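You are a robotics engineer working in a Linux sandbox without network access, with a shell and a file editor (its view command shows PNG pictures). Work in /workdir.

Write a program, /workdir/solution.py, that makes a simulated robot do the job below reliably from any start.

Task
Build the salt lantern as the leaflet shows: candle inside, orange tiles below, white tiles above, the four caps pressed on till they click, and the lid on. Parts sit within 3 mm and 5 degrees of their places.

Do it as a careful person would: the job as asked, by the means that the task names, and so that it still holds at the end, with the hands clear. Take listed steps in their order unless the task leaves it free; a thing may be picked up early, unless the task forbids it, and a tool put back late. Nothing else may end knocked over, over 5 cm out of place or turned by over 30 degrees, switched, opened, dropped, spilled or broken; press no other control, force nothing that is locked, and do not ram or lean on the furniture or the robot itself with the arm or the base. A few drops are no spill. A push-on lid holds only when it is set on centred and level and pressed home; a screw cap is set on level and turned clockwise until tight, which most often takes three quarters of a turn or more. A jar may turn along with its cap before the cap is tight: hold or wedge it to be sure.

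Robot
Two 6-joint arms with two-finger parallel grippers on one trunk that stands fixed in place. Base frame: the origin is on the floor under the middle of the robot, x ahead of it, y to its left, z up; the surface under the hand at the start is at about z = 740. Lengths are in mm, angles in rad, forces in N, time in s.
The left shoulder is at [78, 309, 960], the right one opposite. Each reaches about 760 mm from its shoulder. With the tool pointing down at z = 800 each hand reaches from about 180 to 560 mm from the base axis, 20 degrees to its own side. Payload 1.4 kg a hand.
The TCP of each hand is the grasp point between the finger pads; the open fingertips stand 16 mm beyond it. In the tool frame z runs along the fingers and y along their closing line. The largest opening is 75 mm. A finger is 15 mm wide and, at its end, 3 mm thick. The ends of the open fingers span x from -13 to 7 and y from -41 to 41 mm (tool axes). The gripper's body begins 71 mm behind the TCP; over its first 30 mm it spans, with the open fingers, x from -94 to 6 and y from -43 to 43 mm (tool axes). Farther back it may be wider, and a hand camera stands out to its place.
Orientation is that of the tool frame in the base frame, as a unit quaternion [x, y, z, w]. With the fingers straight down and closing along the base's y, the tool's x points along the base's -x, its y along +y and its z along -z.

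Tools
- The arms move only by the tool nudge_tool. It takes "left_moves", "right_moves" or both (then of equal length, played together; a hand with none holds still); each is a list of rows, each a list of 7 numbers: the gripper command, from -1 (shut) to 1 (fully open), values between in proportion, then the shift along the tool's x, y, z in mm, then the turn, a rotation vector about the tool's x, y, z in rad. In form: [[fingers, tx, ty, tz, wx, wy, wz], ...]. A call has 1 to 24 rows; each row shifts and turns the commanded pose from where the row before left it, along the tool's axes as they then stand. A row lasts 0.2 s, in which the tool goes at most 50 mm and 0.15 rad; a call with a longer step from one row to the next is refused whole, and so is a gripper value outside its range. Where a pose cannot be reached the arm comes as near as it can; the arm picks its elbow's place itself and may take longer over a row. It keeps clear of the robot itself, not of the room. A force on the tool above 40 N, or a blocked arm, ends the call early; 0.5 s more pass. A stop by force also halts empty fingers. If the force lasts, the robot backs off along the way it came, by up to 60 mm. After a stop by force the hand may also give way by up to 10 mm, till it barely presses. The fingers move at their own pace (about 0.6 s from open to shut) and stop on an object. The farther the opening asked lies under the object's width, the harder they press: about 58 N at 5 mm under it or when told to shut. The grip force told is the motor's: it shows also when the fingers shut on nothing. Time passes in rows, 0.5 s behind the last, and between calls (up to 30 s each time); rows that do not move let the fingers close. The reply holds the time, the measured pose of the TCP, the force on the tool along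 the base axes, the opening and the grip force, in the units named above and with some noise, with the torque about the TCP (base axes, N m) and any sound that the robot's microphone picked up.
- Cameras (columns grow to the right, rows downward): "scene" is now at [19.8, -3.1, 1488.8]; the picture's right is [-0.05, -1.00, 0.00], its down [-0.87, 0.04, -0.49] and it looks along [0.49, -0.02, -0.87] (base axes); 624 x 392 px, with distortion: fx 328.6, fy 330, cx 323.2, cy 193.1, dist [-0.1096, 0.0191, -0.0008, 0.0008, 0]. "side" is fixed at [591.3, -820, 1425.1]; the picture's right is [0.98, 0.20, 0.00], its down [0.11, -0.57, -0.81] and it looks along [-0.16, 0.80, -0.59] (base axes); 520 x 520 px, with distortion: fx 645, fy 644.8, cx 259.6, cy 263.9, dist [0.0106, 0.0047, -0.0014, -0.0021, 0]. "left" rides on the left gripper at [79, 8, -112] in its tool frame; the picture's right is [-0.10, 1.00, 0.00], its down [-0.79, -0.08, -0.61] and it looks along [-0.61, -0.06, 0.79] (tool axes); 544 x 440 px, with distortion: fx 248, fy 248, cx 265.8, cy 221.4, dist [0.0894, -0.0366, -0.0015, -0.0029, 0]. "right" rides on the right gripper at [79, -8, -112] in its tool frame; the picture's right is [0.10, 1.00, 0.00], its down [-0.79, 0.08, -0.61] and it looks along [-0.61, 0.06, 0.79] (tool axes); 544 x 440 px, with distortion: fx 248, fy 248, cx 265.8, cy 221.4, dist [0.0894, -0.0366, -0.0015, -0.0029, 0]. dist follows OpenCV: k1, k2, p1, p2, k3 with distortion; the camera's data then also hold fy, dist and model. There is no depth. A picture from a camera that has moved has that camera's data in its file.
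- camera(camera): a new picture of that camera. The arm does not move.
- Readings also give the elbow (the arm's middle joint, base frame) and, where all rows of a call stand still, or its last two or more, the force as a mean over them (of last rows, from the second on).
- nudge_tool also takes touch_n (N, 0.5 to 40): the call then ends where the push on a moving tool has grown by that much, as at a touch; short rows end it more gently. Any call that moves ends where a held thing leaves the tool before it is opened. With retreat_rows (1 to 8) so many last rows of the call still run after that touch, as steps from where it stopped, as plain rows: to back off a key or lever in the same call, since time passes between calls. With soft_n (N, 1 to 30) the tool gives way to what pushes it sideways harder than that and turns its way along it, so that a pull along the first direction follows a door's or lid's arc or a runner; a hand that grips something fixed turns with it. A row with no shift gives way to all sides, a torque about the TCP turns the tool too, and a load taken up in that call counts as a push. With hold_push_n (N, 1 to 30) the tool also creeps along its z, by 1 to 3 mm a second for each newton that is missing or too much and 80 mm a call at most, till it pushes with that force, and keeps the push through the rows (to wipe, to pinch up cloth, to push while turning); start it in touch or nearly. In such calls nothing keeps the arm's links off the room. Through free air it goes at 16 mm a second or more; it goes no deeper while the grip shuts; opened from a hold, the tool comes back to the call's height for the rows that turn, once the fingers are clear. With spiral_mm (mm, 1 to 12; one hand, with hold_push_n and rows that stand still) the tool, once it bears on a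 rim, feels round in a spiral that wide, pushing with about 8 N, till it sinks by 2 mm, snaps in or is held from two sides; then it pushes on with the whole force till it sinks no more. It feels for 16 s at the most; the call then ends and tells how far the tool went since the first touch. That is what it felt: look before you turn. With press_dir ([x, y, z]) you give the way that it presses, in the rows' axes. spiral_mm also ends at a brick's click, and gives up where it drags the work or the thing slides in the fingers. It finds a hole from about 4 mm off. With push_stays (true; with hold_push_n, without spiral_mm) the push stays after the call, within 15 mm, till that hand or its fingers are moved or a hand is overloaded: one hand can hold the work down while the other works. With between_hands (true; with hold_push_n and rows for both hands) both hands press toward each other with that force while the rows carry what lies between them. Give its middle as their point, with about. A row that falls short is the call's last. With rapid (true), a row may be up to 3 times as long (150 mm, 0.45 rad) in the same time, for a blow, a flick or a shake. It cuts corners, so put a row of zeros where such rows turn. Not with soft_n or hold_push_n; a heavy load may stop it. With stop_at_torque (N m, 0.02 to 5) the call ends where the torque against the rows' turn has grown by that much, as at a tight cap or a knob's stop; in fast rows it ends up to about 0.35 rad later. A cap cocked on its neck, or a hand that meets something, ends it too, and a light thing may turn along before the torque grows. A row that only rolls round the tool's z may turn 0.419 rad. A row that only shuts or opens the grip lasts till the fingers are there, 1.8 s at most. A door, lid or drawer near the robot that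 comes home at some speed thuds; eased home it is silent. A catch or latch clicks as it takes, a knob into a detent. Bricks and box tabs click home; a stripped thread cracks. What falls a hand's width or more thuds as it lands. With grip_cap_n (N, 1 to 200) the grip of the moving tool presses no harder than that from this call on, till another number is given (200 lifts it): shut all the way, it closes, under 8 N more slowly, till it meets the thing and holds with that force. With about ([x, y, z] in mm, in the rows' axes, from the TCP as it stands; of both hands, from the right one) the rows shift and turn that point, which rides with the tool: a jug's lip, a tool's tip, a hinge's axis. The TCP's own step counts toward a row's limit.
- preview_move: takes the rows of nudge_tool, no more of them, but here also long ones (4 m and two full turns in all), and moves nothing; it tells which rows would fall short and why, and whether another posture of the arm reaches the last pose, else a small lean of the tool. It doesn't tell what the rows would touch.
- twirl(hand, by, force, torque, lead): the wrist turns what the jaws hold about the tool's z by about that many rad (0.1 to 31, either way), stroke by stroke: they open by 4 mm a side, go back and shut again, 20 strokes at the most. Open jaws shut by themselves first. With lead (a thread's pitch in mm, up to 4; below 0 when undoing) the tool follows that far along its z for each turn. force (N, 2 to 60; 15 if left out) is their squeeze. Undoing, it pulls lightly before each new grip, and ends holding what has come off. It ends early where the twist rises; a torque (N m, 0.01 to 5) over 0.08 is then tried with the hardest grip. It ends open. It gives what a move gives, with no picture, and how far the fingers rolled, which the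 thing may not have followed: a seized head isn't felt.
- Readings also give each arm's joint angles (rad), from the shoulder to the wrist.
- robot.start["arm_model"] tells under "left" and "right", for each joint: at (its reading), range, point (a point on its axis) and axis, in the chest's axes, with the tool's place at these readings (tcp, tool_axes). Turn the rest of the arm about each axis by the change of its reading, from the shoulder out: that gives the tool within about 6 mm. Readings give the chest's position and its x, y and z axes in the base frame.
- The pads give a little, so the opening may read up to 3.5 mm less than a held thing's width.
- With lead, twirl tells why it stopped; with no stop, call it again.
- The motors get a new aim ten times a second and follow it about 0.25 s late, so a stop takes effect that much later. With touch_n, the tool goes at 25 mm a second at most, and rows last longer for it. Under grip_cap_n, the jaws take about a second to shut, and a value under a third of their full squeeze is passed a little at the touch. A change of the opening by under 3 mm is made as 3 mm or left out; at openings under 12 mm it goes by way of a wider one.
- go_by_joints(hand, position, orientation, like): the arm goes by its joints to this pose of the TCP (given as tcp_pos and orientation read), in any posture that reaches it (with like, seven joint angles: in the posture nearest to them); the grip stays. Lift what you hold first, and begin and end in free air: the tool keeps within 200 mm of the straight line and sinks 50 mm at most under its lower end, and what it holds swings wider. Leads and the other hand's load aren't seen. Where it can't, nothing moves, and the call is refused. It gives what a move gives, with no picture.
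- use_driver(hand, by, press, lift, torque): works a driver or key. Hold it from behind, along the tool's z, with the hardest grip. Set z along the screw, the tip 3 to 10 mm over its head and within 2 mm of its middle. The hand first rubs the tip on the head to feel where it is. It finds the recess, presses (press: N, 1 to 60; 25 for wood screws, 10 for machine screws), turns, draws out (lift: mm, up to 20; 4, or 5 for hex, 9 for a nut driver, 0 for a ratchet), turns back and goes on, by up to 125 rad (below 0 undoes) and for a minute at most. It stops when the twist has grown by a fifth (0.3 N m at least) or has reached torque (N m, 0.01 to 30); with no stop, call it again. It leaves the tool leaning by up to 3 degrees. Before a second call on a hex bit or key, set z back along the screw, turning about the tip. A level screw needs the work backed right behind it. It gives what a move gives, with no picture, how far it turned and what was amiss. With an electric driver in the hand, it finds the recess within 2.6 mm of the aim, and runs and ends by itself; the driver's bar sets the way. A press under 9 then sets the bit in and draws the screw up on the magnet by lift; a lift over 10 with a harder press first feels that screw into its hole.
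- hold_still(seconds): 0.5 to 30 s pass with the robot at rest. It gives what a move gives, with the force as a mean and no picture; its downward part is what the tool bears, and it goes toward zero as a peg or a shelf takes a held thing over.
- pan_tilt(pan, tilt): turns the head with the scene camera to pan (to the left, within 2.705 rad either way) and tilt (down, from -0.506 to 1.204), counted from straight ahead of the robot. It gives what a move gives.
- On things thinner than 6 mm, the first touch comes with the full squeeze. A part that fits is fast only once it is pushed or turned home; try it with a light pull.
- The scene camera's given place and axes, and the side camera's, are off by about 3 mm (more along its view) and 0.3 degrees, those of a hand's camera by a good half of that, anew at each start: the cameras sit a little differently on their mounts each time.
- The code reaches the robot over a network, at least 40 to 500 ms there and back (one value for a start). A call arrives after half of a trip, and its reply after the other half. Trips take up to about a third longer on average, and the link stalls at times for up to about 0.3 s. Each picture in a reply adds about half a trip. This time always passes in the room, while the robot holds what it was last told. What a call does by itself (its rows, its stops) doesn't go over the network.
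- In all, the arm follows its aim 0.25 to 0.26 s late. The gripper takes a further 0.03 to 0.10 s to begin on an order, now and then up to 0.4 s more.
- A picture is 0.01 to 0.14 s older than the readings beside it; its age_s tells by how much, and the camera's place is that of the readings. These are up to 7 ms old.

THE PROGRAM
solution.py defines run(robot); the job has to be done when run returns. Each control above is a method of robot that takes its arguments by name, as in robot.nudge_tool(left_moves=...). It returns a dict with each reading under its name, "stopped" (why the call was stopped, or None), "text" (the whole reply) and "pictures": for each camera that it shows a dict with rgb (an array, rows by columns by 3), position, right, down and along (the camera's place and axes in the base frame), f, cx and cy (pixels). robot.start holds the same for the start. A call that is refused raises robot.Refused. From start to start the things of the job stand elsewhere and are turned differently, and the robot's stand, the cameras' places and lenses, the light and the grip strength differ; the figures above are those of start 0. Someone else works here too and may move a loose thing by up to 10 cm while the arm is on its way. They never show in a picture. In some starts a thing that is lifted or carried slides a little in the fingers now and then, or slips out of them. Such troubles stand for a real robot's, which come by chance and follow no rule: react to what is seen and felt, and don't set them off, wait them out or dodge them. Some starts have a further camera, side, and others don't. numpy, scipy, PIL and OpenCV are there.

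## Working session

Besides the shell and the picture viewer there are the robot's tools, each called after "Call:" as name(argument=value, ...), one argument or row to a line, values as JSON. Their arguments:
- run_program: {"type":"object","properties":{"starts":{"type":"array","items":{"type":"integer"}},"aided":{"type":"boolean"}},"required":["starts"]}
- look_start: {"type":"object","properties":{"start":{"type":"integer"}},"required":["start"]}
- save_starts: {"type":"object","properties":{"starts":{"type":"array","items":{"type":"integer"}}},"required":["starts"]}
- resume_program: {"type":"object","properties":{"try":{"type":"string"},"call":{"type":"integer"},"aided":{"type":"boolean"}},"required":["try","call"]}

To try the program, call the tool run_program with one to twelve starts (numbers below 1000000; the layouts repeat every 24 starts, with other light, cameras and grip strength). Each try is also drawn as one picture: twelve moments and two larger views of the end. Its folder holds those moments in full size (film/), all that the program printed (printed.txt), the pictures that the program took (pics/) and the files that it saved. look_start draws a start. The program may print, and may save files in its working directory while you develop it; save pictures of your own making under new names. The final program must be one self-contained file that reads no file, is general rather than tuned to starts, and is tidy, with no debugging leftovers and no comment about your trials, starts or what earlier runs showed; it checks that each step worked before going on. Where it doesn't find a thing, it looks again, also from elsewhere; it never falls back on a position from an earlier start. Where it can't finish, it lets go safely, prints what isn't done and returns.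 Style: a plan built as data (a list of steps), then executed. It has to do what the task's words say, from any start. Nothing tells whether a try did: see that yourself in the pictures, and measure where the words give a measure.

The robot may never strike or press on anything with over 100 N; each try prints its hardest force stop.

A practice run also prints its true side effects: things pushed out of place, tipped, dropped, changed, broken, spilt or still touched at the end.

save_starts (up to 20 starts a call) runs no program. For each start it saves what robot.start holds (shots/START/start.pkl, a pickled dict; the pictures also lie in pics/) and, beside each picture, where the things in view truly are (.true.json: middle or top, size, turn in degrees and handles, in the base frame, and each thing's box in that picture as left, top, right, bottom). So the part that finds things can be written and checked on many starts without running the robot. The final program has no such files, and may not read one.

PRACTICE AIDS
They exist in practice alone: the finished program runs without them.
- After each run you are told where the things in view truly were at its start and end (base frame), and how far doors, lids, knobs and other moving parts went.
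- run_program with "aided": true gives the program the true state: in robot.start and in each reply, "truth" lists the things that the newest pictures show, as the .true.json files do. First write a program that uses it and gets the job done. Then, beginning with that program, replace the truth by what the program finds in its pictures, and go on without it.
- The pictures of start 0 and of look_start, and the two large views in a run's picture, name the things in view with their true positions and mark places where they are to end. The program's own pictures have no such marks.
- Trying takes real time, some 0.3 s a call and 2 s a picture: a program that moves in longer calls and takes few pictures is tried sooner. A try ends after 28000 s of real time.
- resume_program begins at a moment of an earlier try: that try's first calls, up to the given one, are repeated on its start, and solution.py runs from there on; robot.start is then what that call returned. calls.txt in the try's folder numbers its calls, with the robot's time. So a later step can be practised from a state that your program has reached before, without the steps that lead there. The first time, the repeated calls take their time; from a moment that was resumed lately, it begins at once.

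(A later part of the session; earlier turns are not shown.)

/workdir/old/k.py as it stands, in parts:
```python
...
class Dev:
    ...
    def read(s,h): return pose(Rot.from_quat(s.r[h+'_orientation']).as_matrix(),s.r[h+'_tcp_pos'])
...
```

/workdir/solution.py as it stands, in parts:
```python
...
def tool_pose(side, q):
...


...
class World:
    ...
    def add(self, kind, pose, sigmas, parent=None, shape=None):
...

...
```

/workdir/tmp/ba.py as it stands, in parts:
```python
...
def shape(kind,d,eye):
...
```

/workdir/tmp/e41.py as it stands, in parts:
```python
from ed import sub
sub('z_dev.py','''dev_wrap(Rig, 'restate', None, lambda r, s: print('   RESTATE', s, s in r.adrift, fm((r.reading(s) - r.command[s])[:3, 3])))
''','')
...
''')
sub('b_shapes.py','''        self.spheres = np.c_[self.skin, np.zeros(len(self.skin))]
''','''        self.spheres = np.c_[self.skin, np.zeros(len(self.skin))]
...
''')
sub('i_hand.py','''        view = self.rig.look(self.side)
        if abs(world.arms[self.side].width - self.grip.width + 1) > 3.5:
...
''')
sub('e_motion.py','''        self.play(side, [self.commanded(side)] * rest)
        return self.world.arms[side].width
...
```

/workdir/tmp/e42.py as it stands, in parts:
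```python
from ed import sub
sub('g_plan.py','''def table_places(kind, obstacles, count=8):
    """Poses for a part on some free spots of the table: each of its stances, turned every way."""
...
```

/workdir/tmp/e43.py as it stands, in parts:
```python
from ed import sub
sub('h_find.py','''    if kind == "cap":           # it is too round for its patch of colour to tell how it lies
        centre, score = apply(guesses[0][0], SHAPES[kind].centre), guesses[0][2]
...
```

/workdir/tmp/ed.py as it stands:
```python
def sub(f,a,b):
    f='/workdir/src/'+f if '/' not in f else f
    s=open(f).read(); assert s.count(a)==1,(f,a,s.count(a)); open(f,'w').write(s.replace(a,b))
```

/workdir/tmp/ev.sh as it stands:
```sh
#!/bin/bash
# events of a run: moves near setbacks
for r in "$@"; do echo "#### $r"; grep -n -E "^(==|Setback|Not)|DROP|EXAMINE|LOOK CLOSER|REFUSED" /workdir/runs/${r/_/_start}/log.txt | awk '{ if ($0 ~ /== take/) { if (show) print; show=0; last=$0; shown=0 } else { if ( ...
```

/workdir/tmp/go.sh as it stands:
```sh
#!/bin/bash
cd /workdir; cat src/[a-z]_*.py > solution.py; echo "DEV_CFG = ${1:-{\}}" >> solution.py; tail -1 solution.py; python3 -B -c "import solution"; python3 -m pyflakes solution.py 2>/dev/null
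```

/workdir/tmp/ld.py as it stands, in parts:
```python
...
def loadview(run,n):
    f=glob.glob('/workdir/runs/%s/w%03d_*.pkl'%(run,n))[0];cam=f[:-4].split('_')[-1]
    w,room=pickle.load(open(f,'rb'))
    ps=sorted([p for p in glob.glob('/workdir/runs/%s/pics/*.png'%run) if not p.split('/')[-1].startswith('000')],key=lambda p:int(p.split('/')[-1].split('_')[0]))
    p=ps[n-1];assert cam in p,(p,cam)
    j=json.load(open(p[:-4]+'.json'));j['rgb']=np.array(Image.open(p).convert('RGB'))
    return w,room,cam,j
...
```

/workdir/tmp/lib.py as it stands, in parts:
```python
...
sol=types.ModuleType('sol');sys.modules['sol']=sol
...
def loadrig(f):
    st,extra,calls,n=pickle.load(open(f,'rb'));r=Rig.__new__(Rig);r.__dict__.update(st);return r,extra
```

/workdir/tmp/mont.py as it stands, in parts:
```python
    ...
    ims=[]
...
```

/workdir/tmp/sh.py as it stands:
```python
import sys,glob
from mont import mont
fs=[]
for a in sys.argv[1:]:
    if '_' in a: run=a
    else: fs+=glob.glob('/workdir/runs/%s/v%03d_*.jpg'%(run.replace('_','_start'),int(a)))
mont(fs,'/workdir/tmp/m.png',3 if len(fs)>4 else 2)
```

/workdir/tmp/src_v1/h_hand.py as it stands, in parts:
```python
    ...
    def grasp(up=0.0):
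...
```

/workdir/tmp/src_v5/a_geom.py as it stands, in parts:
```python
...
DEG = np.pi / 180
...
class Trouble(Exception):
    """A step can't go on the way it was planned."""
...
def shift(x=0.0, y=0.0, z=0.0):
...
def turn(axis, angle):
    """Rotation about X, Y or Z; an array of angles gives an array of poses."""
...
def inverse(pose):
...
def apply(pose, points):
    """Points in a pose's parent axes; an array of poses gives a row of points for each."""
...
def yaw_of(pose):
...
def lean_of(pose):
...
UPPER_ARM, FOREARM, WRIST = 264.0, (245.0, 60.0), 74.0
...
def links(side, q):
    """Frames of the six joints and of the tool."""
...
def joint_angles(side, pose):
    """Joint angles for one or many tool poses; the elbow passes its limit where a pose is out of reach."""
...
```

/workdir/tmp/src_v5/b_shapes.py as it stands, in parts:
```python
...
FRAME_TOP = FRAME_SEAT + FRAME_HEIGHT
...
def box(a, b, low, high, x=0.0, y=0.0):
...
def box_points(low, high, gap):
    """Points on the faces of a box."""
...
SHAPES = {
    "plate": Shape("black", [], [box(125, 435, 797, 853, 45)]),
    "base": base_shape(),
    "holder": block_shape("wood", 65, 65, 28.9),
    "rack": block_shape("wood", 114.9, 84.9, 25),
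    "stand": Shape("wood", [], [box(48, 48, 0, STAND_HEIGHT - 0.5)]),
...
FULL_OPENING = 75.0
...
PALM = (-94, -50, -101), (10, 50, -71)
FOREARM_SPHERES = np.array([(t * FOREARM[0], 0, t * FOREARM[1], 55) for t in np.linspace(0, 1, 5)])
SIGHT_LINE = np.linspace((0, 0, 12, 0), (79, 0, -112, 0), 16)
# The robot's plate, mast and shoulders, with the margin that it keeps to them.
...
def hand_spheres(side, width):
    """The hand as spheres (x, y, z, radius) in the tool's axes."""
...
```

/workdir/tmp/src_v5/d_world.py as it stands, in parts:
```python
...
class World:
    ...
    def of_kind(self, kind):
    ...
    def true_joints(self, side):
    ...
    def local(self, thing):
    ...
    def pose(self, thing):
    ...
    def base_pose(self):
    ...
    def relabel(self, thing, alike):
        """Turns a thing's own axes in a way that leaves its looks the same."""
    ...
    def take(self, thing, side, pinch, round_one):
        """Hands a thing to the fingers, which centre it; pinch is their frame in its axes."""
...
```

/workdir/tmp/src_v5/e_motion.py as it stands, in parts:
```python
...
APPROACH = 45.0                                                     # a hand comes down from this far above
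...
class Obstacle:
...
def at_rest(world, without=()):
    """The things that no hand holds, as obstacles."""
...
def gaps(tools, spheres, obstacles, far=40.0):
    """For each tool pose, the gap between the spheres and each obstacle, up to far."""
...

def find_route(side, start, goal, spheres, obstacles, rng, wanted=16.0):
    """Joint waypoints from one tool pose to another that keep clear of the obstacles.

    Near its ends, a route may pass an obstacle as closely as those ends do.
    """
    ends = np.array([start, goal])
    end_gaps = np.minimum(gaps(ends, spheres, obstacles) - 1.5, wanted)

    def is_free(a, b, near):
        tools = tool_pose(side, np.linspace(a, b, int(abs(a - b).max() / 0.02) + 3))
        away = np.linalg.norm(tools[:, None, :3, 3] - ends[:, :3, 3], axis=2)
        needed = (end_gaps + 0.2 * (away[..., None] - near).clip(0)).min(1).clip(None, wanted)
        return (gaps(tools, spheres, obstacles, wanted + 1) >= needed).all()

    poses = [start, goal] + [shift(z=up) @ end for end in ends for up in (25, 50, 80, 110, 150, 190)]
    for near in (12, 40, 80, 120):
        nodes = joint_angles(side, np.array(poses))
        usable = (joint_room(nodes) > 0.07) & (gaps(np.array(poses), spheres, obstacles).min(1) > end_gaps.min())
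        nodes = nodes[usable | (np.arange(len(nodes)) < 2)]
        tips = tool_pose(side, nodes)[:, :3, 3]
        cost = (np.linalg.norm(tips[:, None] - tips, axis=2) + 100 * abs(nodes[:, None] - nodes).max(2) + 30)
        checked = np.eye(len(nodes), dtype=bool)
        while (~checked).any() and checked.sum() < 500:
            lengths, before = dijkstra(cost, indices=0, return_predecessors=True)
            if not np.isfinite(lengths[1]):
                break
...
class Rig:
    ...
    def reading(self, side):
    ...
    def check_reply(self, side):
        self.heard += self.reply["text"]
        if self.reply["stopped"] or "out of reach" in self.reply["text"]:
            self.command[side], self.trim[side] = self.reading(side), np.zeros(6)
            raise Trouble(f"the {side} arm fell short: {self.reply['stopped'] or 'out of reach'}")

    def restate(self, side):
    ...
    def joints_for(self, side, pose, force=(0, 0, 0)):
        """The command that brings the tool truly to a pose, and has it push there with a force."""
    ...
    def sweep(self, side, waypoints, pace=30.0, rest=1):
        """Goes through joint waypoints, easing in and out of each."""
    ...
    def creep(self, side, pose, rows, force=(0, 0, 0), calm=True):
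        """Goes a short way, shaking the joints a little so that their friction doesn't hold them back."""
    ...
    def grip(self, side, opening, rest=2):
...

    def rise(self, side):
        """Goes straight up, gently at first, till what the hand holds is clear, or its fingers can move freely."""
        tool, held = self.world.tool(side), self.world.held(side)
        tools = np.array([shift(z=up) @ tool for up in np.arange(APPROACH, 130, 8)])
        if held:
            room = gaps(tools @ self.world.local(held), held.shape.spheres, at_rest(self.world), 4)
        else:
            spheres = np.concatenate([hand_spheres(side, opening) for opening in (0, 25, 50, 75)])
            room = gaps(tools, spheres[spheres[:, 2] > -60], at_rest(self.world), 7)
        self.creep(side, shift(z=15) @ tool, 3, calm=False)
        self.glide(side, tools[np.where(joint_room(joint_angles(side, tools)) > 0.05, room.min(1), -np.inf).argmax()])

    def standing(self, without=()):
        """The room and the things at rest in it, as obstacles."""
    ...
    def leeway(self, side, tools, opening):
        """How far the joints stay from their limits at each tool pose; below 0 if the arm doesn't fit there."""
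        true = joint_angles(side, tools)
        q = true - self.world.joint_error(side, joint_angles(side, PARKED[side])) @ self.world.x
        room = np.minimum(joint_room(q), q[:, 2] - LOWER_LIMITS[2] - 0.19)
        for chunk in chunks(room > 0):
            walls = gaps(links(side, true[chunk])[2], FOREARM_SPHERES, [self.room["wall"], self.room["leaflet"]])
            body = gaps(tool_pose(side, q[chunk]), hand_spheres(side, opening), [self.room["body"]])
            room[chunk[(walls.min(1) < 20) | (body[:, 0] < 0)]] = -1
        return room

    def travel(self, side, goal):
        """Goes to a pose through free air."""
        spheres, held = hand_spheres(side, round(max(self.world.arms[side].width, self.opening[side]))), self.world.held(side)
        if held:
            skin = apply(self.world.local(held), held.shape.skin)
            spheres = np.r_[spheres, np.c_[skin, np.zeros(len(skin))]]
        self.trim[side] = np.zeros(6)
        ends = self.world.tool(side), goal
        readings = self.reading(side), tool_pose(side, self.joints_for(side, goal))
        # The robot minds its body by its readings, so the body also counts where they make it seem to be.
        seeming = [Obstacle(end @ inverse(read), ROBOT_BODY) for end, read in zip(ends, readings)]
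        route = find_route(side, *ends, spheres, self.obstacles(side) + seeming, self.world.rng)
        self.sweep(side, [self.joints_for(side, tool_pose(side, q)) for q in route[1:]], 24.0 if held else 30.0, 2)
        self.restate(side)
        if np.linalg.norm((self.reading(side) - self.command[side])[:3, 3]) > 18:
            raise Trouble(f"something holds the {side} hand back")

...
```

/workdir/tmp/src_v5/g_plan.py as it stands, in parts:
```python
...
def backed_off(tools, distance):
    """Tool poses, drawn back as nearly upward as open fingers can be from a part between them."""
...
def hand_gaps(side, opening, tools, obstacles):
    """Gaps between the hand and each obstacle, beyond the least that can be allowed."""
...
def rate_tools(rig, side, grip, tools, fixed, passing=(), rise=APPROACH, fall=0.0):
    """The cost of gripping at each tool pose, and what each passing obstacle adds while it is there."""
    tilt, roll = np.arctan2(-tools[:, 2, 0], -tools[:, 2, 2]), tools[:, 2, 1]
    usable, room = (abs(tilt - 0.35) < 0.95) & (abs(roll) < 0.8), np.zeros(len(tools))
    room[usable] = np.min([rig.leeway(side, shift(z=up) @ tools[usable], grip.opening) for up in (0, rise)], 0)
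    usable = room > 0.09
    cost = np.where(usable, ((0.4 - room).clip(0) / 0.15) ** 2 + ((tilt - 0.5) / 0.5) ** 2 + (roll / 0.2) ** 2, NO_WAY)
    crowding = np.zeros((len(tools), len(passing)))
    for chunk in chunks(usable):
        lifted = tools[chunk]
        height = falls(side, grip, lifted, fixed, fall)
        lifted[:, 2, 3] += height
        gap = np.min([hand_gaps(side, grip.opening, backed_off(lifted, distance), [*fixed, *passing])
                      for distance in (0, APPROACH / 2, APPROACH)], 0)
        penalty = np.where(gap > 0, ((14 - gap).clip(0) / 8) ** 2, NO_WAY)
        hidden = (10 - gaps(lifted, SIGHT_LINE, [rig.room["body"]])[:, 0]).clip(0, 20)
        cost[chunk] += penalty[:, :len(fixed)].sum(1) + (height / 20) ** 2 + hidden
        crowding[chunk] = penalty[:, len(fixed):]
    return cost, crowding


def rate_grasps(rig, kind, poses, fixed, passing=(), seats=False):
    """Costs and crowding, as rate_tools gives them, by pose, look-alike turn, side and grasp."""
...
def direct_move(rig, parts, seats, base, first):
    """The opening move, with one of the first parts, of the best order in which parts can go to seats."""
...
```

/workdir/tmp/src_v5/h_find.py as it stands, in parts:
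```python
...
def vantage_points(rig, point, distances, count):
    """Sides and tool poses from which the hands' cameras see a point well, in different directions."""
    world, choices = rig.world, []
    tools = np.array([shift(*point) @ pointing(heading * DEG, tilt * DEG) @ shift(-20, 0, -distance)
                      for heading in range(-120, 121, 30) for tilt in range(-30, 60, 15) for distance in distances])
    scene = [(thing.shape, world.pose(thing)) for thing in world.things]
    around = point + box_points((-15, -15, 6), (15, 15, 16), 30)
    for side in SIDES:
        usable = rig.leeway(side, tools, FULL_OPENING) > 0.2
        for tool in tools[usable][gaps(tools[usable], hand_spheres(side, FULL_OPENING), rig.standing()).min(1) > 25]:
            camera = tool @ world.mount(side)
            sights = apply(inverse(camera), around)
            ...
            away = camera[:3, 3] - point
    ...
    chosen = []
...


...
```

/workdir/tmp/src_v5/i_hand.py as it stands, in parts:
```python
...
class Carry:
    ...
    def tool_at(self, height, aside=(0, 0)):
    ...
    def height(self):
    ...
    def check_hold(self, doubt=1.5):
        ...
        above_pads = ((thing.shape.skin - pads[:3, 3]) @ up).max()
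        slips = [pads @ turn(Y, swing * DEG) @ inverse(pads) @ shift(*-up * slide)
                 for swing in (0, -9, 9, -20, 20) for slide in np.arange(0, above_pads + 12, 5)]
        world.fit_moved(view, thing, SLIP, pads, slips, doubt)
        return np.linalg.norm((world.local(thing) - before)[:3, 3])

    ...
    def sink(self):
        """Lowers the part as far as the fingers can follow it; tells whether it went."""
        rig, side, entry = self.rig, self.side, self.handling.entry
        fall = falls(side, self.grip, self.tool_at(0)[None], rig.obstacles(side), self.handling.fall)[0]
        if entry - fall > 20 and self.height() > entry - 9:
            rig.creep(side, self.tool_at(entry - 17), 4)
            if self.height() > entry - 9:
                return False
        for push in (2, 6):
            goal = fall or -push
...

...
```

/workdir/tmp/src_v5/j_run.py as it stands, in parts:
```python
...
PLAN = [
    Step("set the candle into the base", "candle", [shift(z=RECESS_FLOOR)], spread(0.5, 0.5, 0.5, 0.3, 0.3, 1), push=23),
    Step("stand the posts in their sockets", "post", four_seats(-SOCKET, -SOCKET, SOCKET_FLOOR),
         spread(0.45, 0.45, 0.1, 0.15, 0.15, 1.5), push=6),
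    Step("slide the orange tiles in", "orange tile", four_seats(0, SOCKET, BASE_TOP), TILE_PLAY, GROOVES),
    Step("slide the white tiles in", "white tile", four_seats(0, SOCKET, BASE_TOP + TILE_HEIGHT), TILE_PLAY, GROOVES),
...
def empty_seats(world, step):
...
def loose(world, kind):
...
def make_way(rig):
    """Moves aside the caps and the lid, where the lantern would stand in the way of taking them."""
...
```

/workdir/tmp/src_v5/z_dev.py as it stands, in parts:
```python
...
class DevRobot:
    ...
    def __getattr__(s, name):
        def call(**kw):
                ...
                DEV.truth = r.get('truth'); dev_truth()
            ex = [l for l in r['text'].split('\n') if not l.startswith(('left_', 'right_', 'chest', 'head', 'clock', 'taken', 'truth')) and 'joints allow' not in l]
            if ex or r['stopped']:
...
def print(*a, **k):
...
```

```bash
cd /workdir && cat > tmp/t40.py <<'E'
from lib import *
import sys
def axis_gaps(w,room,side):
    q=w.true_joints(side); L=links(side,q)
    obs=at_rest(w)+list(room.values())
    names=[o.owner.kind if hasattr(o.owner,'kind') else o.owner for o in obs]
    keep=[i for i,n in enumerate(names) if n not in('plate','body')]
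    obs=[obs[i] for i in keep];names=[names[i] for i in keep]
    out=[]
    for nm,fr,pts in (('fore',L[2],[(t*245,0,t*60,0) for t in np.linspace(0,1,11)]),('fore60',L[2],[(t*245,0,60,0) for t in np.linspace(0,1,11)]),('wrist',L[3],[(0,0,-t*74,0) for t in np.linspace(0,1,5)]),('upper',L[1],[(0,0,t*264,0) for t in np.linspace(0,1,5)])):
        g=np.array([gaps(fr[None],np.array([p],float),obs,200)[0] for p in pts])
        i,j=np.unravel_index(g.argmin(),g.shape); out.append('%s %.0f t%d %s'%(nm,g.min(),i,names[j]))
    g=gaps(L[-1][None],hand_spheres(side,36),obs,100)[0]
    out.append('hand %.0f %s'%(np.sort(g)[2],names[np.argsort(g)[2]]))
    return ' | '.join(out), q, L[2][:3,3], L[3][:3,3], L[4][:3,3]
for n in sys.argv[2:]:
    f=glob.glob('/workdir/runs/%s/w%03d_*'%(sys.argv[1].replace('_','_start'),int(n)))[0]
    w,room=pickle.load(open(f,'rb')); side=f.split('_')[-1][:-4]
    print(n,side,*axis_gaps(w,room,side))
E
cd tmp && python3 t40.py 024_118 153 154 155 156 157 158 159 160 161; python3 t40.py 024_117 718; sed -n 634,660p ../runs/024_start118/log.txt | cut -c1-200
```

```text
153 right fore 200 t0 rack | fore60 200 t0 rack | wrist 180 t4 cap | upper 200 t0 rack | hand 41 frame [0.41 0.08 2.09 0.21 2.08 0.49] [  98.52 -283.19 1223.08] [ 314.48 -188.91 1133.1 ] [ 361.07 -168.58 1079.33]
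154 right fore 134 t10 post | fore60 134 t10 post | wrist 81 t4 frame | upper 200 t0 rack | hand 32 post [0.57 0.47 2.12 0.86 1.35 0.53] [ 177.06 -224.39 1195.48] [ 328.07 -126.86 1018.54] [ 309.33 -138.97  947.99]
155 right fore 116 t10 post | fore60 116 t10 post | wrist 58 t4 frame | upper 200 t0 rack | hand 17 post [0.58 0.53 2.11 0.66 1.34 0.53] [ 188.95 -215.77 1187.45] [ 331.45 -122.69 1001.3 ] [ 321.49 -129.2   928.26]
156 right fore 130 t10 post | fore60 130 t10 post | wrist 80 t4 frame | upper 200 t0 rack | hand 38 post [0.58 0.48 2.13 0.88 1.34 0.53] [ 179.18 -222.06 1193.91] [ 326.84 -125.51 1013.63] [ 306.03 -139.12  943.94]
157 left fore 124 t10 post | fore60 124 t10 post | wrist 70 t4 frame | upper 200 t0 rack | hand 30 post [1.   0.92 1.42 0.84 1.05 1.53] [ 183.2   106.47 1120.75] [300.63 -78.   995.03] [299.31 -75.93 921.07]
158 left fore 111 t10 post | fore60 111 t10 post | wrist 59 t4 frame | upper 200 t0 rack | hand 25 table [1.01 0.95 1.42 0.7  1.05 1.53] [ 185.8   101.79 1113.54] [300.16 -78.4  979.1 ] [302.98 -82.85 905.28]
159 right fore 117 t10 post | fore60 117 t10 post | wrist 73 t4 frame | upper 200 t0 rack | hand 34 cap [0.75 0.66 1.91 1.07 1.46 0.2 ] [ 193.58 -175.42 1167.94] [326.31 -51.65 992.75] [300.05 -76.13 928.04]
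160 right fore 78 t10 frame | fore60 78 t10 frame | wrist 56 t3 frame | upper 200 t0 rack | hand 12 frame [0.75 0.79 1.93 0.94 1.45 0.2 ] [ 212.06 -157.54 1144.97] [325.04 -51.69 945.83] [298.37 -76.68 881.49]
161 right fore 77 t10 frame | fore60 77 t10 frame | wrist 55 t3 frame | upper 200 t0 rack | hand 11 frame [0.75 0.8  1.92 0.94 1.46 0.2 ] [ 212.99 -156.88 1143.81] [326.1  -51.07 944.73] [299.27 -76.17 880.49]
718 left fore 93 t10 wall | fore60 93 t10 wall | wrist 93 t0 wall | upper 200 t0 rack | hand 100 orange tile [-1.   -0.12  1.98  1.29  1.57  0.56] [  53.28  289.63 1222.01] [ 190.33  501.09 1210.65] [ 190.28  501.   1136.65]
== take cap [184.8 -142.2 748.7] left tilt -30 head 30 w18 cost 19.2 pinch [0.0 0.0 6.9] -> [372.4 -98.5 891.9] tilt -30 head 60 move 24 t=1147
   !! None ['stops so far: 3']
   !! None ['stops so far: 3']
   !! None ['stops so far: 3']
   !! None ['stops so far: 3']
   !! None ['stops so far: 3']
    v157 left ok [ 0.38  2.69 -0.98] rac0.05 bas0.60
      cap steady fit 0.99/28 (3.7:0.1 s5.1) d[-0.1 0.1 0.0 -0.0 -0.0 0.0] 
   !! None ['the left forearm leant on something, up to 5 N', 'stops so far: 3']
   !! None ['the left forearm leant on something, up to 9 N', 'stops so far: 3']
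    c622 creep err [10.7 -16.7 24.9]  F [-1.2 2.0 1.9] 
    v158 left ok [2.4  0.25 0.82] 
      cap steady fit 0.96/28 (3.5:0.2 s1.0) d[-0.0 0.0 -0.0 -0.0 -0.0 -0.2] 
   !! None ['the left forearm leant on something, up to 10 N', 'stops so far: 3']
    c624 creep err [13.2 -18.1 25.7]  F [0.4 0.4 2.4] 
   !! None ['the left forearm leant on something, up to 11 N', 'stops so far: 3']
    c625 creep err [12.9 -19.5 24.9]  F [-1.3 1.2 2.2] 
   !! None ['the left forearm leant on something, up to 12 N', 'stops so far: 3']
    c626 creep err [13.4 -19.9 23.8]  F [-1.5 1.8 2.2] 
   give_up at call 626 the left hand doesn't get to its place
   !! None ['the left forearm leant on something, up to 11 N', 'stops so far: 3']
    c627 grip 36 -> 35.9, tool moved [0.0 0.0 0.0]
   !! None ['the left forearm leant on something, up to 11 N', 'stops so far: 3']
    c628 creep err [-3.5 5.0 -10.5]  F [0.3 0.2 0.8] 
   !! None ['stops so far: 3']
Setback: the left hand doesn't get to its place.
## state at call 629 cap
```

```bash
cd /workdir && cat > tmp/t41.py <<'E'
from lib import *
import sys
import matplotlib
E
python3 -c "import matplotlib" 2>&1; cat > tmp/t41.py <<'E'
from lib import *
import sys
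ims=[]
for n in sys.argv[2:]:
    f=glob.glob('/workdir/runs/%s/w%03d_*'%(sys.argv[1].replace('_','_start'),int(n)))[0]
    w,room=pickle.load(open(f,'rb')); side=f.split('_')[-1][:-4]
    q=w.true_joints(side); L=links(side,q)
    P=np.concatenate([apply(w.pose(t),np.concatenate([box_points(*c,3) for c in t.shape.bulk])) for t in w.things if t.kind in('frame','post','cap') and t.seat is not None])
    for k,F in ((3,L[3]@shift(z=-74)),(4,L[4])):
        p=apply(inverse(F),P)
        # distance to the x axis of this link, by x slices
        r=np.hypot(p[:,1],p[:,2])
        print(n,side,k,' '.join('%d:%.0f'%(x,r[(p[:,0]>x-5)&(p[:,0]<=x+5)].min(initial=999)) for x in range(-100,101,10)))
        break
E
cd tmp && python3 t41.py 024_118 154 155 156 157 158 159 160 161; ls ../runs/024_start118/film | head -20
```

```text
Traceback (most recent call last):
  File "<string>", line 1, in <module>
    import matplotlib
ModuleNotFoundError: No module named 'matplotlib'
154 right 3 -100:999 -90:999 -80:999 -70:999 -60:999 -50:999 -40:999 -30:999 -20:999 -10:999 0:999 10:999 20:96 30:81 40:73 50:61 60:50 70:44 80:31 90:28 100:35
155 right 3 -100:999 -90:999 -80:999 -70:999 -60:999 -50:999 -40:999 -30:999 -20:999 -10:100 0:82 10:71 20:58 30:47 40:39 50:37 60:25 70:24 80:32 90:31 100:30
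156 right 3 -100:999 -90:999 -80:999 -70:999 -60:999 -50:999 -40:999 -30:999 -20:999 -10:999 0:999 10:999 20:105 30:82 40:74 50:61 60:47 70:39 80:34 90:20 100:23
157 left 3 -100:999 -90:999 -80:999 -70:999 -60:999 -50:999 -40:999 -30:999 -20:999 -10:999 0:999 10:999 20:999 30:999 40:56 50:51 60:46 70:42 80:39 90:36 100:35
158 left 3 -100:999 -90:999 -80:999 -70:999 -60:999 -50:999 -40:999 -30:999 -20:999 -10:999 0:999 10:999 20:999 30:48 40:43 50:39 60:35 70:33 80:30 90:29 100:29
159 right 3 -100:999 -90:999 -80:999 -70:999 -60:999 -50:999 -40:999 -30:999 -20:136 -10:130 0:118 10:104 20:89 30:77 40:62 50:50 60:52 70:59 80:67 90:75 100:84
160 right 3 -100:999 -90:999 -80:999 -70:999 -60:999 -50:999 -40:128 -30:120 -20:106 -10:93 0:82 10:69 20:57 30:49 40:47 50:54 60:57 70:64 80:71 90:80 100:89
161 right 3 -100:999 -90:999 -80:999 -70:999 -60:999 -50:139 -40:125 -30:117 -20:104 -10:92 0:79 10:67 20:55 30:48 40:47 50:53 60:58 70:65 80:72 90:80 100:90
00_0s.png
01_47s.png
02_82s.png
03_143s.png
04_227s.png
05_357s.png
06_497s.png
07_688s.png
08_827s.png
09_1025s.png
10_1197s.png
11_1343s.png
```

```bash
cd /workdir && cat > tmp/e50.py <<'E'
from ed import sub
sub('b_shapes.py','''FOREARM_SPHERES = np.array([(t * FOREARM[0], 0, t * FOREARM[1], 55) for t in np.linspace(0, 1, 5)])
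''','''# The forearm's far end and the motor that stands out from the wrist, by the number of their links.
ARM_SPHERES = {2: np.array([(t * FOREARM[0], 0, t * FOREARM[1], 45) for t in np.linspace(0.4, 1, 5)]),
               3: np.array([(45, 0, -30, 35), (58, 0, -WRIST, 42)])}
''')
sub('e_motion.py','''def find_route(side''','''def arm_gaps(side, tools, obstacles, far=40.0):
    """For each tool pose, the gap between the arm behind the hand and each obstacle, up to far."""
    frames = links(side, joint_angles(side, tools))
    return np.min([gaps(frames[link], spheres, obstacles, far) for link, spheres in ARM_SPHERES.items()], 0)


def find_route(side''')
sub('e_motion.py','''    ends = np.array([start, goal])
    end_gaps = np.minimum(gaps(ends, spheres, obstacles) - 1.5, wanted)

''','''    def room(tools):
        return np.minimum(gaps(tools, spheres, obstacles, wanted + 2), arm_gaps(side, tools, obstacles, wanted + 2))

    ends = np.array([start, goal])
    end_gaps = np.minimum(room(ends) - 1.5, wanted)

''')
sub('e_motion.py','return (gaps(tools, spheres, obstacles, wanted + 1) >= needed).all()','return (room(tools) >= needed).all()')
sub('e_motion.py','(gaps(np.array(poses), spheres, obstacles).min(1) > end_gaps.min())','(room(np.array(poses)).min(1) > end_gaps.min())')
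sub('e_motion.py','''        true = joint_angles(side, tools)
        q = true - self.world.joint_error''','''        q = joint_angles(side, tools) - self.world.joint_error''')
sub('e_motion.py','''gaps(links(side, true[chunk])[2], FOREARM_SPHERES, [self.room["wall"], self.room["leaflet"]])''','''arm_gaps(side, tools[chunk], [self.room["wall"], self.room["leaflet"]])''')
sub('e_motion.py','''            room[chunk[(walls.min(1) < 20)''','''            room[chunk[(walls.min(1) < 25)''')
sub('e_motion.py','''        if self.reply["stopped"] or "out of reach" in self.reply["text"]:
            self.command[side], self.trim[side] = self.reading(side), np.zeros(6)
            raise Trouble(f"the {side} arm fell short: {self.reply['stopped'] or 'out of reach'}")
''','''        hindrances = re.findall(f"out of reach|{side} [a-z ]* leant on something", self.reply["text"])
        if self.reply["stopped"] or hindrances:
            self.command[side], self.trim[side] = self.reading(side), np.zeros(6)
            raise Trouble(f"the {side} arm fell short: {self.reply['stopped'] or hindrances[0]}")
''')
sub('g_plan.py','''        gap = np.min([hand_gaps(side, grip.opening, backed_off(lifted, distance), [*fixed, *passing])
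                      for distance in (0, APPROACH / 2, APPROACH)], 0)
''','''        gap = np.min([hand_gaps(side, grip.opening, backed_off(lifted, distance), [*fixed, *passing])
                      for distance in (0, APPROACH / 2, APPROACH)] + [arm_gaps(side, lifted, [*fixed, *passing]) - 8], 0)
''')
sub('h_find.py','''        usable = rig.leeway(side, tools, FULL_OPENING) > 0.2
        for tool in tools[usable][gaps(tools[usable], hand_spheres(side, FULL_OPENING), rig.standing()).min(1) > 25]:
''','''        usable = tools[rig.leeway(side, tools, FULL_OPENING) > 0.2]
        usable = usable[gaps(usable, hand_spheres(side, FULL_OPENING), rig.standing()).min(1) > 25]
        for tool in usable[arm_gaps(side, usable, rig.standing()).min(1) > 20]:
''')
# 1: slides are vertical
sub('i_hand.py','''        slips = [pads @ turn(Y, swing * DEG) @ inverse(pads) @ shift(*-up * slide)
                 for swing in (0, -9, 9, -20, 20) for slide in np.arange(0, above_pads + 12, 5)]
''','''        slips = [shift(*-up * slide) for slide in np.arange(0, above_pads + 12, 5)]
''')
# 2: sink in steps
sub('i_hand.py','''        """Lowers the part as far as the fingers can follow it; tells whether it went."""
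        rig, side, entry = self.rig, self.side, self.handling.entry
''','''        """Lowers the part, step by step, as far as the fingers can follow it; tells whether it went."""
        rig, side = self.rig, self.side
''')
sub('i_hand.py','''        if entry - fall > 20 and self.height() > entry - 9:
            rig.creep(side, self.tool_at(entry - 17), 4)
            if self.height() > entry - 9:
                return False
''','''        for goal in np.arange(self.handling.entry - 17, fall + 2, -14):
            rig.creep(side, self.tool_at(goal), 3)
            if self.height() > goal + 8:
                return False
''')
# 3: out from under the plate
sub('e_motion.py','''    def rise(self, side):
        """Goes straight up, gently at first, till what the hand holds is clear, or its fingers can move freely."""
        tool, held = self.world.tool(side), self.world.held(side)
        tools = np.array([shift(z=up) @ tool for up in np.arange(APPROACH, 130, 8)])
''','''    def bulk(self, side):
        """The hand and what it holds, as spheres in the tool's axes."""
        spheres, held = hand_spheres(side, round(max(self.world.arms[side].width, self.opening[side]))), self.world.held(side)
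        if held:
            skin = apply(self.world.local(held), held.shape.skin)
            spheres = np.r_[spheres, np.c_[skin, np.zeros(len(skin))]]
        return spheres

    def way_out(self, side, tool):
        """The freest level shift from a tool pose that draws a held part out from under the robot's plate."""
        held, plate = self.world.held(side), SHAPES["plate"]
        corners = apply(self.world.pose(held), held.shape.corners)
        need = max(0, plate.high[X] + 22 - corners[:, X].min()) * (corners[:, Z].max() < plate.low[Z])
        shifts = np.array([shift(need * ahead, need * aside) for ahead in (1, 0.85, 0.7) for aside in (0, -0.5, 0.5, -1, 1)])
        return shifts[gaps(shifts @ tool, self.bulk(side), at_rest(self.world), 6).min(1).argmax()]

    def rise(self, side):
        """Goes straight up, gently at first, till what the hand holds is clear, or its fingers can move freely."""
        tool, held = shift(z=15) @ self.world.tool(side), self.world.held(side)
        out = self.way_out(side, tool) if held else np.eye(4)
        tools = np.array([shift(z=up) @ out @ tool for up in np.arange(APPROACH - 15, 115, 8)])
''')
sub('e_motion.py','''        self.creep(side, shift(z=15) @ tool, 3, calm=False)
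''','''        self.creep(side, tool, 3, calm=False)
        if out[X, 3]:
            self.creep(side, out @ tool, int(out[X, 3] / 7) + 2)
''')
sub('e_motion.py','''        spheres, held = hand_spheres(side, round(max(self.world.arms[side].width, self.opening[side]))), self.world.held(side)
        if held:
            skin = apply(self.world.local(held), held.shape.skin)
            spheres = np.r_[spheres, np.c_[skin, np.zeros(len(skin))]]
        self.trim[side] = np.zeros(6)
''','''        self.trim[side] = np.zeros(6)
''')
sub('e_motion.py','find_route(side, *ends, spheres, self.obstacles','find_route(side, *ends, self.bulk(side), self.obstacles')
sub('z_dev.py',"'taken', 'truth'))","'taken', 'truth', 'stops so far', 'stopped in'))")
E
cd tmp && python3 e50.py && ./go.sh && cd .. && grep -n "take frame" -A22 runs/024_start117/log.txt | cut -c1-200 | head -60; ls runs/024_start117/s*.pkl | tr '\n' ' '; ls runs/024_start112/s*.pkl | tail -12 | tr '\n' ' '
```

```text
DEV_CFG = {}ls: cannot access 'runs/024_start117/s*.pkl': No such file or directory
ls: cannot access 'runs/024_start112/s*.pkl': No such file or directory
```

```bash
cd /workdir && grep -n "take frame" -A14 runs/024_start117/log.txt | cut -c1-200 | head -40; ls runs/024_start117/s*.pkl | tr '\n' ' ' | sed 's#runs/024_start117/##g'; ls runs/024_start112/s*.pkl | tail -14 | tr '\n' ' '| sed 's#runs/024_start112/##g'; grep -n "no cap can" -B3 runs/024_start112/log.txt | cut -c1-200 | head -24
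```

```text
536:== take frame [220.5 46.6 759.2] left tilt 30 head -92 w33 cost 2.5 pinch [0.0 46.5 6.8] -> [427.4 -62.3 877.5] tilt 30 head -2 move 15 t=1192
537-    v143 left ok [ 0.92 -0.96 -0.37] rac0.59 pos0.55
538-      frame steady fit 0.98/384 (13.1:0.4 s4.7) d[-0.2 -0.1 -0.1 0.1 -0.0 -0.1] TRUE [-0.5 8.2 -0.1] tilt 0/0.1
539-    c540 creep err [0.0 -0.4 0.2]  F [-0.3 0.1 0.7] 
540-    v144 left ok [ 0.18 -0.8   0.07] 
541-      frame steady fit 0.99/332 (13.0:0.2 s2.1) d[0.0 0.0 0.0 0.0 -0.0 -0.0] TRUE [-0.6 8.2 -0.1] tilt 0/0.0
542-    c542 grip 0 -> 32.1, tool moved [0.3 -0.2 0.1]
543-    v145 left ok [-0.11 -0.07 -0.01] 
544-      frame(held) steady fit 0.98/309 (12.6:0.3 s0.9) d[0.2 0.1 0.1 0.0 -0.1 0.1] TRUE [-0.8 8.4 0.9] tilt 0/0.0
545-    c544 creep err [0.8 0.1 -2.2] miss [-209.4 102.5 -106.1 0.2 0.0 -90.1] F [0.4 -0.1 -1.0] 
546-   !! stopped in row 8 (left hand): the held thing left the tool; the commanded pose is now the measured one ['stopped in row 8 (left hand): the held thing left the tool; the commanded pose is now
547-   give_up at call 545 the left arm fell short: stopped in row 8 (left hand): the held thing left the tool; the commanded pose is now the measured one
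548-    c546 grip 0 -> 0.0, tool moved [0.1 0.2 -0.4]
549-    c547 grip 0 -> 0.0, tool moved [0.0 0.0 0.0]
550-    c548 grip 0 -> 0.0, tool moved [0.0 0.0 0.0]
--
613:== take frame [515.5 -92.3 768.1] right tilt 8 head 24 w33 cost 7.7 pinch [0.0 -46.5 6.8] -> [428.6 -62.6 877.4] tilt 30 head -2 move 16 t=1702
614-    v183 right ok [-1.8  -4.23 -2.02] ora0.31 hol0.59 pos0.17
615-      frame LOST fit 0.15/167 (1.7:6.9 s1.9) d[-0.0 0.0 0.0 -0.0 -0.0 0.0]  was 1.1:7.9
616-   give_up at call 725 the frame isn't where it was
617-    c726 grip 55 -> 55.1, tool moved [0.1 -0.1 -0.0]
618-    c727 creep err [-2.4 -1.6 -3.0]  F [-5.3 -2.6 -0.7] 
619-Setback: the frame isn't where it was.
620-## state at call 728 frame
621-    v184 scene ok  pos0.55
622-   suspects v184 frame ['[203.6 109.7 740.0]']
623-    v185 left ok [ 1.33 -2.08  0.06] bas0.34
624-    v186 left ok [-1.17 -0.61 -0.02] 
625-    v187 right ok [ 1.57 -3.2  -2.46] 
626-   EXAMINE frame [203.6 109.7 740.0] v185..187 seats 1 -> None
627-    v188 right ok [0.05 0.97 1.87] pos0.27
s027.pkl s064.pkl s094.pkl s1146.pkl s124.pkl s151.pkl s1566.pkl s1683.pkl s180.pkl s208.pkl s2159.pkl s232.pkl s2599.pkl s279.pkl s2915.pkl s2948.pkl s310.pkl s354.pkl s369.pkl s406.pkl s430.pkl s504.pkl s533.pkl s551.pkl s728.pkl s413.pkl s433.pkl s469.pkl s516.pkl s545.pkl s579.pkl s597.pkl s617.pkl s629.pkl s658.pkl s698.pkl s734.pkl s750.pkl s768.pkl 577-    v153 right ok [-0.2   0.11 -0.18] whi0.44
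578-      cap steady fit 0.98/40 (4.6:0.1 s0.9) d[0.5 0.3 0.1 -0.0 0.0 0.0] 
579-## state at call 579 cap
580:Setback: no cap can be taken where it is.
--
587-    v157 right ok [1.2  1.98 1.36] 
588-    v158 right ok [ 0.58 -0.7   0.14] 
589-   EXAMINE cap [459.9 -346.8 740.0] v156..158 seats 0 -> [459.5 -348.3 749.1] lean 90 yaw 78  TRUE brass  [14.5 13.3 -0.1] tilt 90 yaw -4.0
590:Setback: no cap can be taken where it is.
--
597-    v162 right ok [0.78 2.03 1.48] 
598-    v163 right ok [ 0.29 -0.82  0.22] 
599-   EXAMINE cap [469.3 -361.4 740.0] v161..163 seats 0 -> [459.6 -348.2 749.1] lean 90 yaw 81  TRUE brass  [14.4 13.2 -0.1] tilt 90 yaw -4.0
600:Setback: no cap can be taken where it is.
--
605-    v166 right UNPLACED [ 0.33  0.25 -0.15] 
606-    v167 right UNPLACED [ 0.06  0.22 -0.15] 
607-   EXAMINE cap [701.2 -285.0 740.0] v165..167 seats 0 -> [714.1 -267.3 749.1] lean 90 yaw 91  TRUE brass  [-240.1 -67.7 -0.1] tilt 90 yaw -4.0
608:Setback: no cap can be taken where it is.
--
621-    v175 right ok [0.09 1.37 1.63] 
622-    v176 right ok [ 0.11  0.05 -0.53] 
623-   EXAMINE cap [468.2 -334.8 740.0] v174..176 seats 0 -> [459.3 -349.8 749.1] lean 90 yaw 99  TRUE brass  [14.7 14.8 -0.1] tilt 90 yaw -4.0
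624:Setback: no cap can be taken where it is.
```

```bash
cd /workdir && cat > tmp/t42.py <<'E'
from lib import *
def show(m): 
    if not m: return None
    P=r.world.pose(m.thing)@m.alike; f=lambda T:'%.0f head %.0f'%(np.arctan2(-T[2,0],-T[2,2])/DEG,np.arctan2(-T[0,1],T[1,1])/DEG)
    return '%s %s cost %.1f at %s tilt %s -> %s'%(m.thing.kind,m.side,m.cost,P[:3,3],f(P@m.grasp),m.target[:3,3])
r,_=loadrig('/workdir/runs/024_start118/s586.pkl'); w=r.world; st=PLAN[5]
t=time.time();m=direct_move(r,loose(w,'cap'),empty_seats(w,st),w.base_pose(),loose(w,'cap'));print(show(m),time.time()-t)
r,_=loadrig('/workdir/runs/024_start118/s033.pkl'); w=r.world
sol.set_aside=lambda rig,m:print('aside',show(m))
t=time.time();make_way(r);print(time.time()-t)
r,_=loadrig('/workdir/runs/024_start117/s533.pkl'); w=r.world; st=PLAN[4]
m=direct_move(r,loose(w,'frame'),empty_seats(w,st),w.base_pose(),loose(w,'frame'));print(show(m))
w.relabel(m.thing,m.alike);T=w.pose(m.thing)@m.grasp
w.arms[m.side].q=r.joints_for(m.side,T);w.arms[m.side].width=32;r.opening[m.side]=0;w.take(m.thing,m.side,m.grasp@shift(*m.grip.pad),False)
print(r.way_out(m.side,shift(z=15)@w.tool(m.side))[:3,3],apply(w.pose(m.thing),m.thing.shape.corners)[:,0].min())
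r,_=loadrig('/workdir/runs/024_start112/s579.pkl'); w=r.world
for t in w.things:
    if t.seat is None: print(t.kind,apply(w.pose(t),t.shape.centre),'yaw %.0f lean %.0f'%(yaw_of(w.pose(t))/DEG,lean_of(w.pose(t))/DEG), w.pose(t)[:3,2])
R=w.pose(w.of_kind('rack')[0])
for c in loose(w,'cap'): print(apply(inverse(R)@w.pose(c),c.shape.centre),(inverse(R)@w.pose(c))[:3,2], rate_grasps(r,'cap',w.pose(c),r.standing(without=[c]))[0].min())
E
cd tmp && python3 t42.py; N=30 ./ev.sh 024_112 | tail -22
```

```text
cap right cost 18.7 at [ 184.98 -142.29  740.21] tilt -30 head 30 -> [-49.  49. 143.] 0.6662652492523193
480:== take cap [541.1 -161.4 748.3] right tilt 45 head 91 w18 cost 8.6 pinch [0.0 0.0 4.8] -> [371.2 -156.9 891.8] tilt 45 head -2 move 17 t=863
545:== take cap [519.5 -378.2 748.5] right tilt 30 head -75 w18 cost 4.9 pinch [-0.0 -0.0 4.5] -> [472.6 -62.4 891.8] tilt 30 head 73 move 19 t=994
580:Setback: no cap can be taken where it is.
589:   EXAMINE cap [459.9 -346.8 740.0] v156..158 seats 0 -> [459.5 -348.3 749.1] lean 90 yaw 78  TRUE brass  [14.5 13.3 -0.1] tilt 90 yaw -4.0
590:Setback: no cap can be taken where it is.
599:   EXAMINE cap [469.3 -361.4 740.0] v161..163 seats 0 -> [459.6 -348.2 749.1] lean 90 yaw 81  TRUE brass  [14.4 13.2 -0.1] tilt 90 yaw -4.0
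600:Setback: no cap can be taken where it is.
607:   EXAMINE cap [701.2 -285.0 740.0] v165..167 seats 0 -> [714.1 -267.3 749.1] lean 90 yaw 91  TRUE brass  [-240.1 -67.7 -0.1] tilt 90 yaw -4.0
608:Setback: no cap can be taken where it is.
615:   EXAMINE cap [699.0 -284.9 740.0] v169..171 seats 0 -> None
623:   EXAMINE cap [468.2 -334.8 740.0] v174..176 seats 0 -> [459.3 -349.8 749.1] lean 90 yaw 99  TRUE brass  [14.7 14.8 -0.1] tilt 90 yaw -4.0
624:Setback: no cap can be taken where it is.
631:   EXAMINE cap [701.1 -285.2 740.0] v178..180 seats 0 -> None
635:   EXAMINE cap [664.6 -275.6 740.0] v181..183 seats 0 -> None
643:   EXAMINE cap [462.3 -347.9 740.0] v186..188 seats 0 -> [459.0 -348.4 749.1] lean 90 yaw 80  TRUE brass  [15.0 13.4 -0.1] tilt 90 yaw -4.0
644:Setback: no cap can be taken where it is.
651:   EXAMINE cap [700.8 -288.6 740.0] v190..192 seats 0 -> None
655:   EXAMINE cap [664.6 -275.6 740.0] v193..195 seats 0 -> None
661:   EXAMINE cap [475.5 -339.4 740.0] v197..199 seats 0 -> [459.0 -348.8 749.1] lean 90 yaw -98  TRUE brass  [15.0 13.8 -0.1] tilt 90 yaw -4.0
662:Setback: no cap can be taken where it is.
671:   EXAMINE cap [466.2 -343.3 740.0] v202..204 seats 0 -> [459.0 -348.7 749.1] lean 90 yaw -168  TRUE brass  [15.0 13.7 -0.1] tilt 90 yaw -4.0
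672:Setback: no cap can be taken where it is.Traceback (most recent call last):
  File "/workdir/tmp/t42.py", line 10, in <module>
    t=time.time();make_way(r);print(time.time()-t)
                  ~~~~~~~~^^^
  File "sol", line 2288, in make_way
  File "sol", line 2225, in gather
  File "sol", line 1949, in seek
  File "sol", line 1942, in clues
  File "sol", line 1323, in park
  File "sol", line 1313, in travel
NameError: name 'held' is not defined. Did you mean: 'help'?
```

```bash
cd /workdir && python3 -m pyflakes --version; cat > tmp/flakes.py <<'E'
import sys,symtable,builtins,ast,re
src=open(sys.argv[1]).read()
top=symtable.symtable(src,'s','exec')
defined={s.get_name() for s in top.get_symbols() if s.is_assigned() or s.is_imported() or s.is_namespace()}|set(dir(builtins))
used=set()
def walk(t):
    for s in t.get_symbols():
        if s.is_referenced() and (s.is_global() or t is top):
            used.add(s.get_name())
            if s.get_name() not in defined: print('UNDEFINED',s.get_name(),'in',t.get_name(),t.get_lineno())
    free=set()
    def fr(c):
        for k in c.get_children():
            free.update(x.get_name() for x in k.get_symbols() if x.is_free()); fr(k)
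    fr(t)
    if t.get_type()=='function' and len(sys.argv)>2:
        for s in t.get_symbols():
            if s.is_local() and not s.is_referenced() and s.get_name() not in free and not s.get_name().startswith(('_','.')): print('unused local',s.get_name(),'in',t.get_name(),t.get_lineno())
    for c in t.get_children(): walk(c)
walk(top)
if len(sys.argv)>2:
    print('unused globals',sorted(defined-set(dir(builtins))-used))
    tree=ast.parse(src)
    attrs={n.attr for n in ast.walk(tree) if isinstance(n,ast.Attribute) and isinstance(n.ctx,ast.Load)}
    for c in tree.body:
        if isinstance(c,ast.ClassDef):
            for f in c.body:
                if isinstance(f,ast.FunctionDef) and f.name not in attrs and not f.name.startswith('__'): print('unused method',c.name,f.name)
    print('stored only',{n.attr for n in ast.walk(tree) if isinstance(n,ast.Attribute) and isinstance(n.ctx,ast.Store)}-attrs)
    print('long lines',[(i+1,len(l)) for i,l in enumerate(src.split('\n')) if len(l)>120])
E
sed -i 's#python3 -m pyflakes solution.py 2>/dev/null#python3 tmp/flakes.py solution.py#' tmp/go.sh
cat > tmp/e51.py <<'E'
from ed import sub
sub('e_motion.py','''        self.sweep(side, [self.joints_for(side, tool_pose(side, q)) for q in route[1:]], 24.0 if held else 30.0, 2)
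''','''        pace = 24.0 if self.world.held(side) else 30.0
        self.sweep(side, [self.joints_for(side, tool_pose(side, q)) for q in route[1:]], pace, 2)
''')
E
cd tmp; ./go.sh; python3 e51.py; ./go.sh; sed -i 's/s033/s027/' t42.py; python3 t42.py
```

```text
DEV_CFG = {}
UNDEFINED held in travel 1305
DEV_CFG = {}
cap right cost 18.7 at [ 184.98 -142.29  740.21] tilt -30 head 30 -> [-49.  49. 143.] 0.6478316783905029
0.6239631175994873
frame left cost 2.5 at [220.48  46.64 753.68] tilt 30 head -92 -> [  0.   0. 132.]
[36.47  0.    0.  ] 155.52823531293723
plate [ 45.   0. 825.] yaw 0 lean 0 [0. 0. 1.]
rack [ 331.67 -320.01  752.98] yaw -13 lean 0 [0. 0. 1.]
base [ 421.68 -109.79  753.83] yaw -2 lean 0 [ 0. -0.  1.]
stand [270.66 113.02 746.78] yaw 1 lean 0 [0. 0. 1.]
holder [511.26  88.13 754.68] yaw -20 lean 0 [-0. -0.  1.]
lid [569.94 294.54 754.37] yaw -22 lean 0 [-0. -0.  1.]
python3.13: No module named pyflakes
```

```bash
cd /workdir && cat > tmp/t43.py <<'E'
from lib import *
import os
seen={}
for d in sorted(glob.glob('/workdir/runs/0*_start*'),reverse=True):
    k=int(d.split('start')[-1].split('_')[0])%24
    fs=sorted(glob.glob(d+'/s0[234]*.pkl'))
    if k not in seen and fs: seen[k]=fs[0]
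json.dump(seen,open('/workdir/tmp/layouts.json','w'))
for k,f in sorted(seen.items()):
    try: r,_=loadrig(f)
    except Exception as e: print(k,f,e);continue
    w=r.world; r.unease=0
    for t in w.things: t.shape=SHAPES[t.kind]
    built=[t for s in PLAN[:-2] for t in w.of_kind(s.kind)]
    out=[]
    for s in PLAN[-2:]:
        for t in loose(w,s.kind):
            cs=[]
            for a in (65,77):
                lantern=[Obstacle(w.base_pose(),np.array([box(a,a,0,FRAME_TOP+17)]))]
                later=r.standing(without=built+loose(w,s.kind))+lantern
                cs.append(rate_grasps(r,s.kind,w.pose(t),later)[0].min())
            if max(cs)>5: out.append('%s(%.0f,%.0f) %.1f/%.1f'%(s.kind,*w.pose(t)[:2,3],*cs))
    print(k,f.split('/')[-2],'base %.0f %.0f'%tuple(w.base_pose()[:2,3]),' '.join(out),flush=True)
E
cd tmp; python3 t43.py
```

```text
0 024_start120 base 482 -47 
1 024_start121 base 476 -46 cap(617,-32) 10.7/1000.0
2 024_start122 base 524 -90 
3 024_start123 base 431 -42 
4 024_start124 base 483 -103 
8 019_start104 base 437 -95 Traceback (most recent call last):
  File "/workdir/tmp/t43.py", line 21, in <module>
    later=r.standing(without=built+loose(w,s.kind))+lantern
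          ~~~~~~~~~~^^^^^^^^^^^^^^^^^^^^^^^^^^^^^^^
  File "sol", line 1289, in standing
AttributeError: 'list' object has no attribute 'values'
```

```bash
cd /workdir && python3 - <<'E'
s=open('tmp/lib.py').read()
s=s.replace("r.__dict__.update(st);return r,extra","r.__dict__.update(st)\n    if isinstance(r.room,list): r.room=dict(zip(('table','body','wall','leaflet'),r.room))\n    return r,extra")
open('tmp/lib.py','w').write(s)
E
cd tmp; python3 t43.py
```

```text
0 024_start120 base 482 -47 
1 024_start121 base 476 -46 cap(617,-32) 10.7/1000.0
2 024_start122 base 524 -90 
3 024_start123 base 431 -42 
4 024_start124 base 483 -103 
8 019_start104 base 437 -95 
9 015_start9 base 481 7 
10 021_start106 base 430 4 
11 023_start107 base 417 -153 
12 014_start12 base 481 -44 
14 014_start14 base 491 -49 
16 024_start112 base 428 -96 cap(548,-146) 5.1/1000.0
17 023_start113 base 437 -143 cap(203,-416) 5.3/5.3 cap(193,-367) 6.0/6.0
18 024_start114 base 475 -142 
19 024_start115 base 432 -95 cap(554,-114) 4.5/1000.0
20 024_start116 base 478 -94 
21 024_start117 base 433 -50 
22 024_start118 base 428 -145 cap(192,-141) 8.4/8.4
23 024_start119 base 434 -97 
```

```bash
cd /workdir/tmp && sed -i 's/for a in (65,77)/for a in (68,71)/' t43.py && python3 t43.py | grep cap; cat > t44.py <<'E'
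from lib import *
import os
for n in (597,617,629,658):
  r,_=loadrig('/workdir/runs/024_start112/s%d.pkl'%n); w=r.world
  print(n,[apply(w.pose(c),c.shape.centre) for c in loose(w,'cap')])
print(os.listdir('/workdir/runs/024_start112/pics')[:3])
E
python3 t44.py; python3 sh.py 024_112 156 157 158 165 166 167
```

```text
1 024_start121 base 476 -46 cap(617,-32) 1000.0/1000.0
16 024_start112 base 428 -96 cap(548,-146) 6.2/7.4
17 023_start113 base 437 -143 cap(203,-416) 5.3/5.3 cap(193,-367) 6.0/6.0
19 024_start115 base 432 -95 cap(554,-114) 1000.0/1000.0
22 024_start118 base 428 -145 cap(192,-141) 8.4/8.4
597 []
617 []
629 []
658 []
['738_right.png', '136_right.png', '178_left.png']
```

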